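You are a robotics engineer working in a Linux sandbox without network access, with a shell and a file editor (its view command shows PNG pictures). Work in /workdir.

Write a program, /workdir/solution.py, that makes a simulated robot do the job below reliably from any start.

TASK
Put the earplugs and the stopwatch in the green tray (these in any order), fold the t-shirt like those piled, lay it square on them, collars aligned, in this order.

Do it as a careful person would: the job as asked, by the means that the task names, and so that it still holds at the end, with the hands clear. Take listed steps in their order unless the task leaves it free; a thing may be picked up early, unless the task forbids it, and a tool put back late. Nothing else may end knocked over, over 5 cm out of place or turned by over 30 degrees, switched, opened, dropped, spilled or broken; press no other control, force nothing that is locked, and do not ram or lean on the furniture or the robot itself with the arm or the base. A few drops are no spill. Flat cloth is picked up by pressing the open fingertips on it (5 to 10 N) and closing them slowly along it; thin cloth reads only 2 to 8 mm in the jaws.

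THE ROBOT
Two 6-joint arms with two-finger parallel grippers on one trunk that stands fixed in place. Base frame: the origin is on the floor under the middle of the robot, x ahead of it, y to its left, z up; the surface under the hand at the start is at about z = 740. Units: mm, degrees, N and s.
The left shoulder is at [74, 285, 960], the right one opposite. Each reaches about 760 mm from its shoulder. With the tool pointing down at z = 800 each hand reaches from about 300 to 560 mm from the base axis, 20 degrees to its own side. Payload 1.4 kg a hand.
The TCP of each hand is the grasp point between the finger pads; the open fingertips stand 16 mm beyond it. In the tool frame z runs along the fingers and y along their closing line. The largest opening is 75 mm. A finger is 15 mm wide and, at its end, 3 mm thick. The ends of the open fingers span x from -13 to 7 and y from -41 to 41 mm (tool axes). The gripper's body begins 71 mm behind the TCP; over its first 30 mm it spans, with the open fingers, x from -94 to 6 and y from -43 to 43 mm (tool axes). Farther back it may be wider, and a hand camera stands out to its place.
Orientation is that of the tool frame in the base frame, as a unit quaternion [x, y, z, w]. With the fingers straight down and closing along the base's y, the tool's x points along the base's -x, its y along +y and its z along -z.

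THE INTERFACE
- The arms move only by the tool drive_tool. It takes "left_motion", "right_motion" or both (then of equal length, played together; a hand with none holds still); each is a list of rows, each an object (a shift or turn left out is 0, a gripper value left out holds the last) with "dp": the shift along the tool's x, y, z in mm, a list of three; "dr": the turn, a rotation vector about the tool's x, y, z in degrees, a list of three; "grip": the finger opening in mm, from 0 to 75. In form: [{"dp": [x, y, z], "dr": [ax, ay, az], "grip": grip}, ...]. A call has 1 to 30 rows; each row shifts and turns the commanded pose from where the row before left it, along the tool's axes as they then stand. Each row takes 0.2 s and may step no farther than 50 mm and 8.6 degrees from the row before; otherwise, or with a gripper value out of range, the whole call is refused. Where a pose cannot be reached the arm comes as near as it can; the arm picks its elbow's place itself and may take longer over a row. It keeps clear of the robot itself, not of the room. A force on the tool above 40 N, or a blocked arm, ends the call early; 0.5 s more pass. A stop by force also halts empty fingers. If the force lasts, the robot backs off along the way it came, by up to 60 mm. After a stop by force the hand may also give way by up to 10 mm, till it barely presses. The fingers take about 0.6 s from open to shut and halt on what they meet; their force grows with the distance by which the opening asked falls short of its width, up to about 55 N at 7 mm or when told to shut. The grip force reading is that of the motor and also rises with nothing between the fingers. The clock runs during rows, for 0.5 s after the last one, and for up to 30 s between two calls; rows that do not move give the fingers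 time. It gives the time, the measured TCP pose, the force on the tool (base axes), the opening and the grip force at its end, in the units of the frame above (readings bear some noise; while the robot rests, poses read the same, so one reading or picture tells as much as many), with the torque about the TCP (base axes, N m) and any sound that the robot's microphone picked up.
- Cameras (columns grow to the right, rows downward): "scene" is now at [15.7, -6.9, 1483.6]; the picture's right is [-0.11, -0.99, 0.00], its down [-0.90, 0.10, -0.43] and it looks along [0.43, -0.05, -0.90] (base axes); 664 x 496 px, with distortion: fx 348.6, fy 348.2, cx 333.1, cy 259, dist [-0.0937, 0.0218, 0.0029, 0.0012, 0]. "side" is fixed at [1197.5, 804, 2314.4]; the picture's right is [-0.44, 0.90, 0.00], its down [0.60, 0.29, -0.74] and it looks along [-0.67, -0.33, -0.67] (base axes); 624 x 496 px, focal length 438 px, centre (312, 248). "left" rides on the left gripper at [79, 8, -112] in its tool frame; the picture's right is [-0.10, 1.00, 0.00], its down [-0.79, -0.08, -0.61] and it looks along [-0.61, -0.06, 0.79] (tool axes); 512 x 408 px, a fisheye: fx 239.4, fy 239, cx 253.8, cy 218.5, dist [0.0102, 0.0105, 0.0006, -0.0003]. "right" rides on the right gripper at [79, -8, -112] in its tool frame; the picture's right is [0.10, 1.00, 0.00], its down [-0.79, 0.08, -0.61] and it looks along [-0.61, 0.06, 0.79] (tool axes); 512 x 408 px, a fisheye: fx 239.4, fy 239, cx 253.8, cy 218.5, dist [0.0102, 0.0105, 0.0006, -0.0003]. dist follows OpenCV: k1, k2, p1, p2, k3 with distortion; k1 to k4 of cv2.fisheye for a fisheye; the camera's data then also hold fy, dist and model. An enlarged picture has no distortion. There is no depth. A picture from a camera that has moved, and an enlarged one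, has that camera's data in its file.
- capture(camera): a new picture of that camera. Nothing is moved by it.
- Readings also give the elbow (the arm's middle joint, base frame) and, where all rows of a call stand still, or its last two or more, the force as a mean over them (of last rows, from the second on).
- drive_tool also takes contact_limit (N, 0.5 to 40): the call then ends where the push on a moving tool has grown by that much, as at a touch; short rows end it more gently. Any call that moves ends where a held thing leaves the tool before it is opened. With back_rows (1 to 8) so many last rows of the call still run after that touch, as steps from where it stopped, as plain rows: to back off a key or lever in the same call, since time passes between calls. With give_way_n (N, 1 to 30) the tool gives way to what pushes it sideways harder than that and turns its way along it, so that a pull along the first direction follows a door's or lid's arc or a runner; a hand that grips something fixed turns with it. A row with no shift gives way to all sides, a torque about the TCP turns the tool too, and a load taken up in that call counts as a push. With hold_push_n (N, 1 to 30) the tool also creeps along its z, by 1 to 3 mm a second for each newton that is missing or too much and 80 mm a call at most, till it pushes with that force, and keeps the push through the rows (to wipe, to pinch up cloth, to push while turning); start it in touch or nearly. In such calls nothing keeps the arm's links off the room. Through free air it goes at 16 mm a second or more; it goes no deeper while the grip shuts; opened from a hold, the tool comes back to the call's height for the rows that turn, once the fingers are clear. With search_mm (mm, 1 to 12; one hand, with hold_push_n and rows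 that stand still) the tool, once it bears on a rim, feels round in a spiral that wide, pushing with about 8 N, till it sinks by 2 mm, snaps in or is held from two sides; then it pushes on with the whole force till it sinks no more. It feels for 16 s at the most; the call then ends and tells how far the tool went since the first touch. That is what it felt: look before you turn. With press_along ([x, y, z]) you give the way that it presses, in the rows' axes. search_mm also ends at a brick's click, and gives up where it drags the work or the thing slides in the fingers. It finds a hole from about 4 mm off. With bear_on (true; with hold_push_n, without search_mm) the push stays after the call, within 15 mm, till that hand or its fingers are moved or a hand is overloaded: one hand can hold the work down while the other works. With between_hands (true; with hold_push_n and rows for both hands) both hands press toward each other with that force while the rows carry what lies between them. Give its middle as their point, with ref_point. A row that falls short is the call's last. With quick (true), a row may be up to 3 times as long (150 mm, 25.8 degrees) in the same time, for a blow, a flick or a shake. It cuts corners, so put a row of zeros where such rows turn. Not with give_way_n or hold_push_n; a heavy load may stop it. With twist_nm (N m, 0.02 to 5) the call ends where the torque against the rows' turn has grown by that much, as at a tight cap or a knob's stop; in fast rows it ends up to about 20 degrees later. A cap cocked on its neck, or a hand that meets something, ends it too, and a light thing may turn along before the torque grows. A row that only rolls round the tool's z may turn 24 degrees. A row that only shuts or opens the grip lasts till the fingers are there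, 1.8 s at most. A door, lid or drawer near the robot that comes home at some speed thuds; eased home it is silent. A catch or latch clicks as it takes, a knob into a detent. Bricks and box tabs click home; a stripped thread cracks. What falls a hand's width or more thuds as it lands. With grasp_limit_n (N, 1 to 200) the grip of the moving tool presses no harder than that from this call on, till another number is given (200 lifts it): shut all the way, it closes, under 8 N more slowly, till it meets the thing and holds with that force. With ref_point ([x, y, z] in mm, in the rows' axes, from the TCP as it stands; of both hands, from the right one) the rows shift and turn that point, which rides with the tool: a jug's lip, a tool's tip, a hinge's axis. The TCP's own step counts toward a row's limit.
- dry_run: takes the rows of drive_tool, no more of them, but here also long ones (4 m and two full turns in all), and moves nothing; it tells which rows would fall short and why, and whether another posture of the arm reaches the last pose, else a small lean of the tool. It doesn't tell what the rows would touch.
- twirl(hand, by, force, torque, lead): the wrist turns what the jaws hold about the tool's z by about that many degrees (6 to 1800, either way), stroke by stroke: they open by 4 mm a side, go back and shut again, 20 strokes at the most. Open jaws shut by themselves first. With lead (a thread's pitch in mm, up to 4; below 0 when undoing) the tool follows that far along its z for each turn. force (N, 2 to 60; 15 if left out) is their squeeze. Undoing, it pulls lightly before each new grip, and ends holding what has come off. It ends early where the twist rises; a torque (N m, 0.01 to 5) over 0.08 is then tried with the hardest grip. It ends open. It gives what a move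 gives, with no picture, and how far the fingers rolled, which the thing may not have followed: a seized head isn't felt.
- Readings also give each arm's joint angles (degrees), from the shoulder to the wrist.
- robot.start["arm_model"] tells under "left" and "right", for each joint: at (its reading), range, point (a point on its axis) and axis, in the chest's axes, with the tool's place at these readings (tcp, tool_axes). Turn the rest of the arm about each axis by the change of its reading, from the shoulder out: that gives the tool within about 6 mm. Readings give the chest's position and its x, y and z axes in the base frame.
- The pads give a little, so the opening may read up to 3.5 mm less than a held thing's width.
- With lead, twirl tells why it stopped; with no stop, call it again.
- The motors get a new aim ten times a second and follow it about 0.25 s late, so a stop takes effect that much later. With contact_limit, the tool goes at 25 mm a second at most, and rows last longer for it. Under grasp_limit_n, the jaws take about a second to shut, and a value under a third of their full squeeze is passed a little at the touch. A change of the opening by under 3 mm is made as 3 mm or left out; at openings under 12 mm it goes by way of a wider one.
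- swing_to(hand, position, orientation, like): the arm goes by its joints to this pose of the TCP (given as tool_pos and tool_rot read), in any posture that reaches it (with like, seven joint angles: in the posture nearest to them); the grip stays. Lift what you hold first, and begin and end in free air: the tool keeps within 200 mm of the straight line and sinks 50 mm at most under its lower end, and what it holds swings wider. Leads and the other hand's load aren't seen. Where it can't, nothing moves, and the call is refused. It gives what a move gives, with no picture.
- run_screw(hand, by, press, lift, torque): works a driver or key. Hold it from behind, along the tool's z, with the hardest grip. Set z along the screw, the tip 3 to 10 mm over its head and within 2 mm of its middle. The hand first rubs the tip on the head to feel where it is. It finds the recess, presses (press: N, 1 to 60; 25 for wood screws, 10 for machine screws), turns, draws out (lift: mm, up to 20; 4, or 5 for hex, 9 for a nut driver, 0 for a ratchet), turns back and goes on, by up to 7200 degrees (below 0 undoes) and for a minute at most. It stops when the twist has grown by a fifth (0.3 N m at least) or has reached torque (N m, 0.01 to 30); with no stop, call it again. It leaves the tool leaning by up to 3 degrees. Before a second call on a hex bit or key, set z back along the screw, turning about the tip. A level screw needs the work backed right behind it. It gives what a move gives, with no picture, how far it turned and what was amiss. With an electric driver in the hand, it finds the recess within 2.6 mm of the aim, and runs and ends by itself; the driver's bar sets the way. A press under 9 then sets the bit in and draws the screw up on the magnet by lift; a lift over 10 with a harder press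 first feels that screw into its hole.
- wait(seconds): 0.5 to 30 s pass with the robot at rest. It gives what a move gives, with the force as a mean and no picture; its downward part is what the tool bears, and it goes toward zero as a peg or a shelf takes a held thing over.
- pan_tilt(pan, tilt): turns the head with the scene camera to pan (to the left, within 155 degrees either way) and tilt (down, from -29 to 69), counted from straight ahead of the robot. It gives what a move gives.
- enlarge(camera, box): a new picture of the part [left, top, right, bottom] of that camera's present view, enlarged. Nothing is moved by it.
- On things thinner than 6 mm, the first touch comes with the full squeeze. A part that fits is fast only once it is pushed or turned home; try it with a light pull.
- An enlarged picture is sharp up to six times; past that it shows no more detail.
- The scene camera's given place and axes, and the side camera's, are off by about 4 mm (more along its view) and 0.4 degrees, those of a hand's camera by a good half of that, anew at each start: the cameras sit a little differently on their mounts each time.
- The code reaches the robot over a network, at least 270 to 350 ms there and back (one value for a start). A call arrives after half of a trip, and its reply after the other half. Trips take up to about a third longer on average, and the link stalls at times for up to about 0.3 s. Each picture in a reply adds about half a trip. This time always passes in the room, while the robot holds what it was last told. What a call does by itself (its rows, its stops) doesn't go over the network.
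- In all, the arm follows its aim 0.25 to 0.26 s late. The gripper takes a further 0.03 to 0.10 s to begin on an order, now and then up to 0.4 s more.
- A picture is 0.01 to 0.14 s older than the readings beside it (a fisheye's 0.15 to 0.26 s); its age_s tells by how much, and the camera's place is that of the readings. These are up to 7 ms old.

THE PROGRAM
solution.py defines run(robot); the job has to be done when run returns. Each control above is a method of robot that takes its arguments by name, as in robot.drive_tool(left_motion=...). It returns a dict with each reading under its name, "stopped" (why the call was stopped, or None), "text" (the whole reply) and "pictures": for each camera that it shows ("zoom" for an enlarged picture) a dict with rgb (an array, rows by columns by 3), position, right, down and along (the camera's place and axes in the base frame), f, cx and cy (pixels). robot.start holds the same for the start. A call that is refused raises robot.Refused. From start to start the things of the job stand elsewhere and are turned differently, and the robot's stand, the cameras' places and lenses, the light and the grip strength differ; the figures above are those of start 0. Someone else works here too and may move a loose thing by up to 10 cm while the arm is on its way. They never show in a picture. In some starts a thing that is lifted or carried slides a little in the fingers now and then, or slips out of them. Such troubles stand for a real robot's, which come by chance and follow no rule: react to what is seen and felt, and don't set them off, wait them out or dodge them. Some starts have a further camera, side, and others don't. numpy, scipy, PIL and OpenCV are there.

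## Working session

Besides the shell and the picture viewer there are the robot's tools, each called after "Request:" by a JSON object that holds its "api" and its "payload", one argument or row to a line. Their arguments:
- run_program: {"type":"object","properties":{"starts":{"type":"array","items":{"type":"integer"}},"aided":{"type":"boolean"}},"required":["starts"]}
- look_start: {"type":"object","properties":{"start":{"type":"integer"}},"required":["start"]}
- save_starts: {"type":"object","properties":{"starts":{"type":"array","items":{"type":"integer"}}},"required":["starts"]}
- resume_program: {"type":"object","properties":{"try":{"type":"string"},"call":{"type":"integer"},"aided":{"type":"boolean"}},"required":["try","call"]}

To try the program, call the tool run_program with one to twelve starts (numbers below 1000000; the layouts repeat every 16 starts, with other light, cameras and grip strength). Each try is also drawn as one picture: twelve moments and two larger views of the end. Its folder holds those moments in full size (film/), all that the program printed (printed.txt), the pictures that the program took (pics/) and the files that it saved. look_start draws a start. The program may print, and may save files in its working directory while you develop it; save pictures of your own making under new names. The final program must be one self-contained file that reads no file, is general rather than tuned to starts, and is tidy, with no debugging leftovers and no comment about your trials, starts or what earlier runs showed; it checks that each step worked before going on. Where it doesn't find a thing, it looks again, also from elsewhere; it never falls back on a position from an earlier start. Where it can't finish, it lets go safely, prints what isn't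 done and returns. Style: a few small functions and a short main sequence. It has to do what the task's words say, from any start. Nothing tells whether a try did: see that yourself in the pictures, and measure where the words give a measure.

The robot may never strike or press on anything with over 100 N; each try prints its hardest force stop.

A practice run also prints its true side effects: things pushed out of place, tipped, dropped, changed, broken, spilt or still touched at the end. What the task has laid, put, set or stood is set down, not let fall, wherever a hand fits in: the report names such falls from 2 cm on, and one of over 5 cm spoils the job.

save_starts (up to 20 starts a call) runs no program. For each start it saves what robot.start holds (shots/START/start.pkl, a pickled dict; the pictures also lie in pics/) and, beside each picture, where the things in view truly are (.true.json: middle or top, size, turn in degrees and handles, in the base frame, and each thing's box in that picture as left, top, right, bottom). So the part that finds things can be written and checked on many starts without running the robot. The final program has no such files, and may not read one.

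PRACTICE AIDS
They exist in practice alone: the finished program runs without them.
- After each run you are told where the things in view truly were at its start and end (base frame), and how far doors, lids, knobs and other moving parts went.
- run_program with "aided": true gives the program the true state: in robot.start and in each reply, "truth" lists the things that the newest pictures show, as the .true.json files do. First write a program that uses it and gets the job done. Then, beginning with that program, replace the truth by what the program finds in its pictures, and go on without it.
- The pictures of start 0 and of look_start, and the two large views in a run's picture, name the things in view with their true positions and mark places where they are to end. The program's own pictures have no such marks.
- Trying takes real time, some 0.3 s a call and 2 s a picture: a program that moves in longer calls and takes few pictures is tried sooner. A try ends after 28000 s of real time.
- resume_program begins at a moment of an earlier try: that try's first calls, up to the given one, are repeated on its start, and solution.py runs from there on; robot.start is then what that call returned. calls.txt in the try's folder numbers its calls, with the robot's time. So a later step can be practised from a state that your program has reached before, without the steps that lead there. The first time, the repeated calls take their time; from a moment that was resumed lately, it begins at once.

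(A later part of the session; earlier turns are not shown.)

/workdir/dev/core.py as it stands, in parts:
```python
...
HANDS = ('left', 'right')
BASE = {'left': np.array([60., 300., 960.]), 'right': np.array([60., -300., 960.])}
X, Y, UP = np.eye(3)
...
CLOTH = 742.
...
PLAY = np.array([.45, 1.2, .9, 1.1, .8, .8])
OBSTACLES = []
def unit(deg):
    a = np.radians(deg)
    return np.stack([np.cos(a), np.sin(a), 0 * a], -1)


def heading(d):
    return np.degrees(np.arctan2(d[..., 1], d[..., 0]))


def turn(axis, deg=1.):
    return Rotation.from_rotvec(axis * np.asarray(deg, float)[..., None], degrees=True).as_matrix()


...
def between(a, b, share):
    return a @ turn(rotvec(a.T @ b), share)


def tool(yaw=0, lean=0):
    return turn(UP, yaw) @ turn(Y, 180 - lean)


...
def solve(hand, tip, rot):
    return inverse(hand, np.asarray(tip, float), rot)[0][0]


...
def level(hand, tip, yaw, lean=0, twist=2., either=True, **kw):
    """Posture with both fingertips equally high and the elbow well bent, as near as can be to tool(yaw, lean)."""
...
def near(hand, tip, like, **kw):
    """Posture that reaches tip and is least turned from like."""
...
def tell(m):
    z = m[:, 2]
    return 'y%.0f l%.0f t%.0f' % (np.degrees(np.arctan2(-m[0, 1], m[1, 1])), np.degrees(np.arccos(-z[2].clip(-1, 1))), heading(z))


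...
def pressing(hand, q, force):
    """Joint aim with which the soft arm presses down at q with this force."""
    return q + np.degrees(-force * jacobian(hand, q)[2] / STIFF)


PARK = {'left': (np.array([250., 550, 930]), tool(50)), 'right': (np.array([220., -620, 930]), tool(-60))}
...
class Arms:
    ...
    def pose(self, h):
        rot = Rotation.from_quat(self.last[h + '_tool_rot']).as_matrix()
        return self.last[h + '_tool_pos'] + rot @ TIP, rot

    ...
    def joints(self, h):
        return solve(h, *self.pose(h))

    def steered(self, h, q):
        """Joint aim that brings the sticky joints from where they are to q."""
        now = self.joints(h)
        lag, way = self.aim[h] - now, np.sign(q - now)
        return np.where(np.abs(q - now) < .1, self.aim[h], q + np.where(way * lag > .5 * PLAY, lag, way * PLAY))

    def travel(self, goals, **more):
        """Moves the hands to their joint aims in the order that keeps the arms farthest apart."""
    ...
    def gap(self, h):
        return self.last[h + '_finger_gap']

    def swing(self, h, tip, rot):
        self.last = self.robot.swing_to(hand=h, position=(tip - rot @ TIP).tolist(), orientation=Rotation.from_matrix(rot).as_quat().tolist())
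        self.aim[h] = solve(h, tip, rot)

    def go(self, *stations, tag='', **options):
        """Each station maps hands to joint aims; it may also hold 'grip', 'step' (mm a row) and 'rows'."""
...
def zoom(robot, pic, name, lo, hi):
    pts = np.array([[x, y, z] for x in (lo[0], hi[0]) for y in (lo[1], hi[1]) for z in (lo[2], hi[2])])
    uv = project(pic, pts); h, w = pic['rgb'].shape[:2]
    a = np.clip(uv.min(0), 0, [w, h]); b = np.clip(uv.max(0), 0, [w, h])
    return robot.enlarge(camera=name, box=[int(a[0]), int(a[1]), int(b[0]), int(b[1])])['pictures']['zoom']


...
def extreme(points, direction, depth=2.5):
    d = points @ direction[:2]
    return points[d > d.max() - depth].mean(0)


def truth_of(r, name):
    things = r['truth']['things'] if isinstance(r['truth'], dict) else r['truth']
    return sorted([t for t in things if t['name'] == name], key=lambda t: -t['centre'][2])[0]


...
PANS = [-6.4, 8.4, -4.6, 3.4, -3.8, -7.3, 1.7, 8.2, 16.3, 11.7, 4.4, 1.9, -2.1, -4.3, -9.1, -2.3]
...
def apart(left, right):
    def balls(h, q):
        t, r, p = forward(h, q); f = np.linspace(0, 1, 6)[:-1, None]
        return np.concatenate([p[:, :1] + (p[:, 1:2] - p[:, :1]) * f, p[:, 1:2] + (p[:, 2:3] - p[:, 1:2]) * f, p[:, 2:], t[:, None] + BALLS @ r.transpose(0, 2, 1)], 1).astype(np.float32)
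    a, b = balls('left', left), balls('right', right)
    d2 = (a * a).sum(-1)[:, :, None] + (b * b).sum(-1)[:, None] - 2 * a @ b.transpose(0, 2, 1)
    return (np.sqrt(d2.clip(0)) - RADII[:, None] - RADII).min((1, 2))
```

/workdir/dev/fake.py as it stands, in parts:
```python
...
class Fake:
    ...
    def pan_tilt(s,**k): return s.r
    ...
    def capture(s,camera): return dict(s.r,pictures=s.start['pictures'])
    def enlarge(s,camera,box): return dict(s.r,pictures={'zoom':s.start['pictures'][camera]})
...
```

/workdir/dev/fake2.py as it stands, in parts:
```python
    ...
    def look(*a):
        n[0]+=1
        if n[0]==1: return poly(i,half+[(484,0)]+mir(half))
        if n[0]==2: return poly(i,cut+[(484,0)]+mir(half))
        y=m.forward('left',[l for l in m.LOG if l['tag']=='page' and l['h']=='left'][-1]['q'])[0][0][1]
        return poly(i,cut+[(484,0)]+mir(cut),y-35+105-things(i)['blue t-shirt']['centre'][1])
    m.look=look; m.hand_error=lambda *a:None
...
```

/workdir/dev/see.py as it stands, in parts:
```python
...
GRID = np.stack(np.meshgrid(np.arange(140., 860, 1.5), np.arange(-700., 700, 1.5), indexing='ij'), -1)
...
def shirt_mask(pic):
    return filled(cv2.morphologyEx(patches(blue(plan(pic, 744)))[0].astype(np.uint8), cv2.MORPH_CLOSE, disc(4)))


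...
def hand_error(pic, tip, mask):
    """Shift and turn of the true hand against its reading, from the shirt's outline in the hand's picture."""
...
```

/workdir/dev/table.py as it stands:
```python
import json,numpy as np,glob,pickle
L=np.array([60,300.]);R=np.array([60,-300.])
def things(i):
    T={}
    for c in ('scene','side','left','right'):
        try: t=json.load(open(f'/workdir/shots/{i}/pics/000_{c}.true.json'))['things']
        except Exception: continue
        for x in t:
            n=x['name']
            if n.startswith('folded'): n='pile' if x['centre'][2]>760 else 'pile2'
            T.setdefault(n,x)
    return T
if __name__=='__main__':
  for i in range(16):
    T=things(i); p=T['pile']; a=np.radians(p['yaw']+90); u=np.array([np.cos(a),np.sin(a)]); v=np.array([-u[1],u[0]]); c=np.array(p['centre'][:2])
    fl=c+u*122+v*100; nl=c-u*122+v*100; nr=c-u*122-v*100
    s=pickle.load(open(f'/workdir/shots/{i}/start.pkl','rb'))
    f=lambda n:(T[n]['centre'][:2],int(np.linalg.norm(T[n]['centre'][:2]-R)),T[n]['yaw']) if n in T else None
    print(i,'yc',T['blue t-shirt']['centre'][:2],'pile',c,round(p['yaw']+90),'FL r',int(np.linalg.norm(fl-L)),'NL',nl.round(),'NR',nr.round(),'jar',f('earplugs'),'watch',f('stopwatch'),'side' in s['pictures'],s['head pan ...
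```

```bash
cd /workdir/dev; cat > e7.py <<'E'


def at_z(p, z=CLOTH):
    return np.array([p[0], p[1], z])


def look(robot, pic):
    return shirt_mask(zoom(robot, pic, 'scene', (170, -400, 740), (790, 420, 740)))


def flat_frame(mask):
    pts = GRID[mask]
    v = Y
    for _ in range(3):
        u = np.cross(v, UP)
        left, right = (extreme(pts, .26 * u + s * v) for s in (1, -1))
        v = unit(heading(left - right))
    u = np.cross(v, UP)
    return at_z((left + right) / 2), u, v, np.linalg.norm(left - right) / 2


def edge(mask, u, v, lo=.06, hi=.88):
    """Line fitted to the outline on the side v: a point, its direction and the worst stray."""
    pts = GRID[mask]
    a, b = pts @ u[:2], pts @ v[:2]
    cuts = a.min() + np.linspace(lo, hi, 30) * np.ptp(a)
    side = np.array([b[np.abs(a - c) < 2].max() for c in cuts])
    k = np.polyfit(cuts, side, 1)
    d = u + k[0] * v
    return at_z(u * cuts.mean() + v * side.mean()), d / np.linalg.norm(d), np.abs(side - np.polyval(k, cuts)).max()


def rim(mask, u, v, along):
    """The outline's point on the side v, that far along u."""
    pts = GRID[mask]
    return at_z(u * along + v * (pts[np.abs(pts @ u[:2] - along) < 8] @ v[:2]).max())


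def path(a, tips, ends=None, step=35, opening=45):
    """Stations that lead each hand's fingertips along its points, turning evenly to the end posture."""
    st = [{'step': step} for _ in next(iter(tips.values()))]
    for h, pts in tips.items():
        rot, q, lead = a.pose(h)[1], a.joints(h), 0
        end = near(h, pts[-1], (ends or {}).get(h, rot), other=st[-1].get('left'), opening=opening)
        for i, p in enumerate(pts):
            was, q = q, solve(h, p, near(h, p, between(rot, end, (i + 1) / len(pts)), other=st[i].get('left'), opening=opening))
            lead = np.clip(lead + 2 * (q - was), -PLAY, PLAY)
            st[i][h] = q + lead
    if len(tips) == 2:
        least = min(apart(s['left'], s['right'])[0] for s in st)
        if least < 45: print('apart', round(least), end=' ')
    return st


def register(robot, a, h, mask):
    r = hand_error(robot.capture(camera=h)['pictures'][h], a.pose(h)[0], mask)
    if r is None or r[2] < .6:
        print('REG', r and round(r[2], 2), end=' ')
    return r[0] if r else np.zeros(6)


def pinch(robot, a, mask, spots, rots, opening, force=7):
    hands = list(spots)
    high = {}
    for h in hands:
        high[h] = solve(h, spots[h] + UP * 90, near(h, spots[h] + UP * 90, rots[h], other=high.get('left')))
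    a.travel(high, grip=opening)
    err = {h: register(robot, a, h, mask) for h in hands}
    touch = {h: spots[h] - err[h][:3] + UP * (1 + 9 * np.hypot(*rots[h][:2, 2])) for h in hands}
    above = lambda h, z: solve(h, touch[h] + UP * z, turn(-.7 * err[h][3:]) @ rots[h])
    a.go({**{h: above(h, 18) for h in hands}, 'step': 30}, tag='hover')
    a.go({**{h: a.steered(h, above(h, 10)) for h in hands}, 'rows': 2}, tag='low')
    low = {h: (a.pose(h)[0] - touch[h]).round() for h in hands}
    land = {h: a.steered(h, above(h, -1)) for h in hands}
    a.go({**land, 'rows': 2}, {**{h: land[h] + pressing(h, above(h, 0), force) - above(h, 0) for h in hands}, 'rows': 2}, tag='press')
    for h in hands:
        print(h[0], tell(rots[h]), 'e', *err[h][:3].round().astype(int), 'low', *low[h].astype(int), 'at', *(a.pose(h)[0] - touch[h]).round().astype(int), 'F', round(a.last[h + '_force'][2]), end=' | ')
        robot.capture(camera=h)
    a.go(*[{**{h: a.aim[h] for h in hands}, 'grip': g} for g in np.linspace(opening, 0, 4)[1:]], tag='close')
    print('gap', *[a.gap(h) for h in hands])
    return {h: err[h][:3] for h in hands}


def release(robot, a, tips, opening=35, away=0 * UP):
    hands = list(tips)
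    print('end', *[(tell(a.pose(h)[1]), *(a.pose(h)[0] - tips[h][-1]).round().astype(int).tolist(), a.gap(h)) for h in hands])
    for h in hands:
        robot.capture(camera=h)
    poses = {h: a.pose(h) for h in hands}
    a.go({**{h: a.aim[h] for h in hands}, 'grip': opening, 'rows': 2},
         *path(a, {h: [p + UP * 25, p + away + UP * 90] for h, (p, r) in poses.items()}, opening=opening), {h: solve(h, *PARK[h]) for h in hands}, tag='away')


def arc(start, end, height, n=8):
    t = np.radians(np.linspace(0, 180, n + 1)[1:])[:, None]
    return start + (end - start) * (1 - np.cos(t)) / 2 + UP * height * np.sin(t)


def fold_flap(robot, a, mask, bite, du, high, opening=40):
    o, u, v, span = flat_frame(mask)
    out = unit(heading(v) + 28)
    spot = o + v * span + np.cross(UP, out) * 24 - out * (bite - opening / 2)
    err = pinch(robot, a, mask, {'left': spot}, {'left': level('left', spot, heading(out) - 90)}, opening)['left']
    held = spot - out * opening / 2
    d = (held - o) @ v - 105
    tips = {'left': arc(spot, held - v * (2 * d - 5) + u * du + UP * 18, high * d - 9) - err}
    a.go(*path(a, tips, {'left': turn(UP, -45) @ a.pose('left')[1]}), tag='flap')
    release(robot, a, tips)


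def turn_over(robot, a, mask, pic, tray_edge, far, close, bite, height, roll, opening=40):
    p, u, stray = edge(mask, X, Y)
    v = np.cross(UP, u)
    top = (GRID[mask] @ u[:2]).max()
    print('edge', *p[:2].round(), round(heading(u), 1), round(stray))
    spots = {h: rim(mask, u, v, top - 510 + w) - v * (bite - opening / 2) for h, w in (('left', far), ('right', close))}
    rots = {'left': level('left', spots['left'], heading(u))}
    rots['right'] = level('right', spots['right'], heading(u), other=solve('left', spots['left'], rots['left']))
    err = pinch(robot, a, mask, spots, rots, opening)
    pull = min(tray_edge - 45, 270) - max(s[1] for s in spots.values()) + bite
    tips = {}
    for h, s in spots.items():
        held = s + v * ((p - s) @ v - bite)
        lead = [s + UP * 15] + [held + UP * 40 + v * pull * f for f in (.33, .67, 1)]
        end = lead[-1] - v * (2 * (212 - bite) + 8 - 10) - UP * 24
        over = [lead[-1] + (end - lead[-1]) * f + UP * (height - 28) * k for f, k in zip((.1, .25, .42, .58, .75, .9, 1), (.35, .75, 1, 1, .65, .28, 0))]
        tips[h] = np.r_[lead, over] - err[h] + u * (4 if h == 'left' else -4)
    print('pull', round(pull), end=' ')
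    a.go(*path(a, tips, {'right': turn(u, roll) @ rots['right']}), tag='page')
    zoom(robot, pic, 'scene', (170, -400, 740), (790, 420, 740))
    release(robot, a, tips)


def lay(robot, a, mask, pile, opening, inset, taut):
    (pl, ul, sl), (pr, ur, sr) = edge(mask, X, Y), edge(mask, X, -Y)
    u = unit(heading(ul + ur)); v = np.cross(UP, u)
    along = GRID[mask] @ u[:2]
    print('strip', round((pl - pr) @ v), round(heading(ul), 1), round(heading(ur), 1), round(sl), round(sr), 'len', round(np.ptp(along)))
    sides = {'left': 1, 'right': -1}
    spots = {h: rim(mask, u, s * v, along.max() - 254) - s * v * inset for h, s in sides.items()}
    rots = {'left': level('left', spots['left'], heading(u) - 90, 40, twist=4, either=False), 'right': level('right', spots['right'], heading(u) - 90, -20, twist=4, either=False)}
    half = np.linalg.norm(spots['left'] - spots['right']) / 2 + taut
    start = (spots['left'] + spots['right']) / 2
    pu = unit(pile['yaw'] + 90); pv = np.cross(UP, pu)
    hang = 255 - opening / 2
    end = at_z(pile['centre'], 781 + 18) + pu * (122 + 4 - hang)
    end += pu * max(0, 188 + half * abs(pv[0]) - end[0])
    def within(c, w):
        d = (c + w * half - BASE['left']) * [1, 1, 0]
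        return c - pu * max(0, np.linalg.norm(d) - 750) / .45
    far = end + pu * (hang + 10) + UP * hang
    up = [(start + UP * z, v) for z in (20, 90, 160, 230, far[2] + 15 - CLOTH)]
    over = [(up[-1][0] + (within(far, pv) - up[-1][0]) * f, unit(heading(v) + (heading(pv) - heading(v)) * f)) for f in (.25, .5, .75, 1)]
    down = [(within(end + pu * (hang - 5) * f + UP * (hang - 35) * f, pv), pv) for f in np.linspace(1, 0, 6)]
    err = pinch(robot, a, mask, spots, rots, opening)
    tips = lambda way: {h: np.array([c + s * w * half for c, w in way]) - err[h] for h, s in sides.items()}
    ends = {h: turn(UP, heading(pv) - heading(v)) @ rots[h] for h in HANDS}
    a.go(*path(a, tips(up), None, 40), tag='lift')
    robot.enlarge(camera='scene', box=[200, 40, 470, 320])
    a.go(*path(a, tips(over), ends, 40), {'rows': 1}, tag='carry')
    print('over', *[(tell(a.pose(h)[1]), *(a.pose(h)[0] - tips(over)[h][-1]).round().astype(int).tolist(), a.gap(h)) for h in HANDS])
    robot.enlarge(camera='scene', box=[380, 20, 660, 320])
    a.go(*path(a, tips(down), ends, 25, 30), tag='lay')
    release(robot, a, tips(down), 28, X * 25)


def survey(robot, a, mask):
    o = flat_frame(mask)[0]
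    for h, s in (('left', 1), ('right', -1)):
        for dx, dy, yaw, lean in ((-150, 100, 0, 0), (0, 60, -30, 20), (60, -120, -45, 55), (-100, 0, -90, 50)):
            p = o + [dx, s * dy, 90]
            a.travel({h: solve(h, p, near(h, p, tool(s * yaw, lean)))})
            robot.capture(camera=h)
        a.travel({h: solve(h, *PARK[h])})


def run(robot):
    a = Arms(robot)
    k = PANS.index(robot.start['head pan, tilt'][0])
    pile = truth_of(robot.start, 'folded blue t-shirt')
    OBSTACLES.append((np.array(pile['centre'][:2]), np.array([130, 120]), 785))
    flap, page, last = {
        0: ((24, 0, .45), (400, 90, 22, 140, 0), (40, 16, 4)),
        2: ((32, 0, .6), (410, 90, 22, 110, 30), (50, 20, 8)),
        13: ((24, 8, .6), (400, 80, 26, 140, 30), (40, 20, 8)),
        14: ((32, -8, .45), (410, 80, 18, 170, 0), (50, 16, 4)),
        4: ((24, -8, .6), (410, 90, 22, 140, 30), (40, 16, 8)),
        7: ((32, 8, .45), (420, 70, 22, 110, 0), (50, 20, 4)),
        12: ((24, 0, .6), (400, 100, 18, 140, 0), (40, 24, 4)),
        5: ((32, 0, .45), (400, 70, 26, 170, 30), (50, 16, 8)),
        9: ((24, 8, .45), (420, 90, 22, 140, 0), (40, 20, 4)),
        3: ((32, 0, .6), (420, 90, 18, 110, 30), (60, 20, 8)),
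        6: ((24, 0, .45), (420, 100, 26, 170, 0), (40, 12, 8)),
        15: ((32, -8, .6), (410, 80, 22, 140, 30), (50, 20, 12))}[k]
    for h in HANDS:
        a.swing(h, *PARK[h])
    robot.pan_tilt(pan=0, tilt=62)
    pic = robot.capture(camera='scene')['pictures']['scene']
    mask = look(robot, pic)
    if k in (0, 4, 5, 9, 6, 13):
        survey(robot, a, mask)
    tray_edge = flat_frame(mask)[0][1] - 5 + 330
    fold_flap(robot, a, mask, *flap)
    turn_over(robot, a, look(robot, pic), pic, tray_edge, *page)
    lay(robot, a, look(robot, pic), pile, *last)
    c = np.array(pile['centre'])
    zoom(robot, pic, 'scene', c - [170, 170, 30], c + [170, 170, 30])
E
cat core.py see.py e7.py > ../solution.py; sed -i 's/y-35+105/y-20+105/' fake2.py; cd /tmp; time python3 /workdir/dev/fake2.py 0 13 5 6 15 7 2>&1 | cut -c1-200
```

```text
== 0
REG None l y30 l14 t30 e 0 0 0 low -5 1 -3 at -5 1 -12 F 0 | gap 4
end ('y-19 l36 t-30', -1, -8, -5, 4)
edge 423.0 35.0 2.1 1
REG None REG None l y-2 l36 t-2 e 0 0 0 low -5 3 -5 at -27 11 -37 F 0 | r y174 l2 t-6 e 0 0 0 low -3 -6 -1 at -10 -8 -22 F -1 | gap 4 4
pull 197 end ('y-8 l55 t-24', 0, -5, -4, 4) ('y157 l17 t-100', -2, -7, -6, 4)
strip 210 2.1 2.1 1 1 len 511
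REG None REG None l y-88 l40 t-88 e 0 0 0 low -5 3 -2 at -17 18 -35 F 0 | r y-88 l20 t92 e 0 0 0 low -6 0 -1 at -8 -12 -28 F -1 | gap 4 4
over ('y-74 l85 t-73', -1, -5, -3, 4) ('y-100 l25 t12', -1, -1, -4, 4)
end ('y-118 l60 t-120', -8, 2, -9, 4) ('y-88 l21 t94', -7, 3, -10, 4)
T 111
== 13
REG None l y30 l14 t30 e 0 0 0 low -5 1 -3 at -5 1 -12 F 0 | gap 4
end ('y-18 l37 t-30', -1, -8, -5, 4)
edge 423.0 35.0 2.1 1
REG None REG None l y-2 l36 t-2 e 0 0 0 low -5 3 -5 at -27 11 -38 F 0 | r y170 l8 t170 e 0 0 0 low -3 -5 -1 at -5 -6 -20 F -1 | gap 4 4
pull 205 end ('y-13 l53 t-24', 0, -5, -4, 4) ('y135 l23 t120', -6, -2, -6, 4)
strip 210 2.1 2.1 1 1 len 511
REG None REG None l y-88 l40 t-88 e 0 0 0 low -5 3 -2 at -16 18 -34 F 0 | r y-88 l20 t92 e 0 0 0 low -6 -1 -1 at -9 -12 -28 F -1 | gap 4 4
over ('y-75 l85 t-75', -1, -5, -3, 4) ('y-102 l22 t10', -1, -1, -4, 4)
end ('y-100 l50 t-101', -4, 2, -11, 4) ('y-90 l21 t92', -7, 2, -10, 4)
T 111
== 5
REG None l y26 l26 t26 e 0 0 0 low -5 1 -4 at -21 0 -29 F -1 | gap 4
end ('y-21 l39 t-25', 0, -8, -5, 4)
edge 473.0 84.0 2.1 1
REG None REG None l y-2 l42 t-2 e 0 0 0 low -5 2 -5 at -37 13 -56 F -1 | r y174 l6 t-6 e 0 0 0 low -3 -5 -2 at -12 -10 -28 F 0 | gap 4 4
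pull 206 end ('y-5 l55 t-21', 1, -5, -4, 4) ('y153 l25 t58', -5, -4, -7, 4)
strip 210 1.9 1.9 1 1 len 512
REG None REG None l y-88 l40 t-88 e 0 0 0 low -5 2 -3 at -16 15 -35 F -1 | r y-88 l20 t92 e 0 0 0 low -6 -1 -2 at -12 -14 -35 F 0 | gap 4 4
over ('y-73 l82 t-70', 0, -6, -3, 4) ('y-105 l26 t24', -1, -1, -4, 4)
end ('y-94 l38 t-95', -4, 2, -9, 4) ('y-94 l20 t88', -7, 2, -9, 4)
T 110
== 6
REG None l y30 l10 t30 e 0 0 0 low -5 0 -3 at -2 0 -11 F 0 | gap 4
end ('y-17 l18 t-24', 2, -8, -6, 4)
edge 423.0 185.0 2.1 1
REG None REG None l y2 l26 t2 e 0 0 0 low -5 1 -5 at -23 4 -31 F 0 | r y50 l20 t50 e 0 0 0 low -2 -5 -4 at -8 -15 -26 F 0 | gap 4 4
pull 110 end ('y-4 l49 t-17', 1, -5, -4, 4) ('y51 l19 t53', -5, -4, -8, 4)
strip 210 2.1 2.1 1 1 len 511
REG None REG None l y-88 l40 t-88 e 0 0 0 low -6 2 -1 at -14 15 -30 F 0 | r y-88 l4 t92 e 0 0 0 low -6 -2 -2 at -10 -10 -26 F 0 | gap 4 4
over ('y-83 l52 t-77', 3, -7, -4, 4) ('y-91 l14 t18', -1, -1, -3, 4)
end ('y-87 l30 t-112', -4, 3, -13, 4) ('y-88 l3 t100', -5, -2, -4, 4)
T 105
== 15
REG None l y30 l12 t30 e 0 0 0 low -5 0 -3 at -9 -1 -22 F 0 | gap 4
end ('y-16 l16 t-22', -3, -6, -11, 4)
edge 423.0 185.0 2.1 1
REG None REG None l y2 l24 t2 e 0 0 0 low -5 1 -4 at -21 4 -29 F 0 | r y-34 l16 t146 e 0 0 0 low -3 -4 -4 at 7 -8 -18 F -1 | gap 4 4
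pull 103 end ('y-4 l47 t-21', 1, -5, -4, 4) ('y-32 l17 t109', -6, -3, -6, 4)
strip 210 2.1 2.1 1 1 len 511
REG None REG None l y-88 l40 t-88 e 0 0 0 low -6 2 -2 at -15 16 -31 F 0 | r y-88 l4 t92 e 0 0 0 low -6 -2 -2 at -10 -10 -26 F -1 | gap 4 4
over ('y-87 l68 t-78', 1, -6, -3, 4) ('y-109 l11 t-4', -3, -4, -5, 4)
end ('y-106 l39 t-107', -4, 3, -12, 4) ('y-105 l4 t146', -1, -4, -1, 4)
T 72
== 7
REG None l y30 l12 t30 e 0 0 0 low -5 1 -3 at -3 1 -12 F 0 | gap 4
end ('y-18 l31 t-25', 0, -8, -5, 4)
edge 423.0 84.0 2.1 1
REG None REG None l y-2 l34 t-2 e 0 0 0 low -5 2 -5 at -27 9 -37 F 0 | r y170 l14 t170 e 0 0 0 low -3 -5 -2 at -1 -2 -15 F 0 | gap 4 4
pull 197 end ('y-10 l51 t-19', -2, -3, -7, 4) ('y152 l15 t177', 3, -3, -1, 4)
strip 210 2.1 2.1 1 1 len 511
REG None REG None l y-88 l40 t-88 e 0 0 0 low -6 2 -2 at -15 16 -31 F 0 | r y-88 l20 t92 e 0 0 0 low -6 -1 -1 at -10 -14 -29 F 0 | gap 4 4
over ('y-74 l64 t-71', 1, -7, -3, 4) ('y-88 l22 t28', -1, -1, -3, 4)
end ('y-105 l56 t-128', -9, 2, -7, 4) ('y-79 l21 t103', -7, 2, -9, 4)
T 80
real	0m25.025s
user	0m24.434s
sys	0m0.574s
```

```bash
cd /workdir/dev; sed -i 's/land = {h: a.steered(h, above(h, -1)) for h in hands}/land = {h: a.steered(h, above(h, min(-1, low[h][2] - 4))) for h in hands}/' e7.py; cat core.py see.py e7.py > ../solution.py; cd /tmp; python3 /workdir/dev/fake2.py 2 14 4 12 9 3 2>&1 | grep -E "SHORT|apart|travel|Error|^T" | cut -c1-150
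```

```text
T 78
T 78
T 108
T 79
T 106
T 72
```

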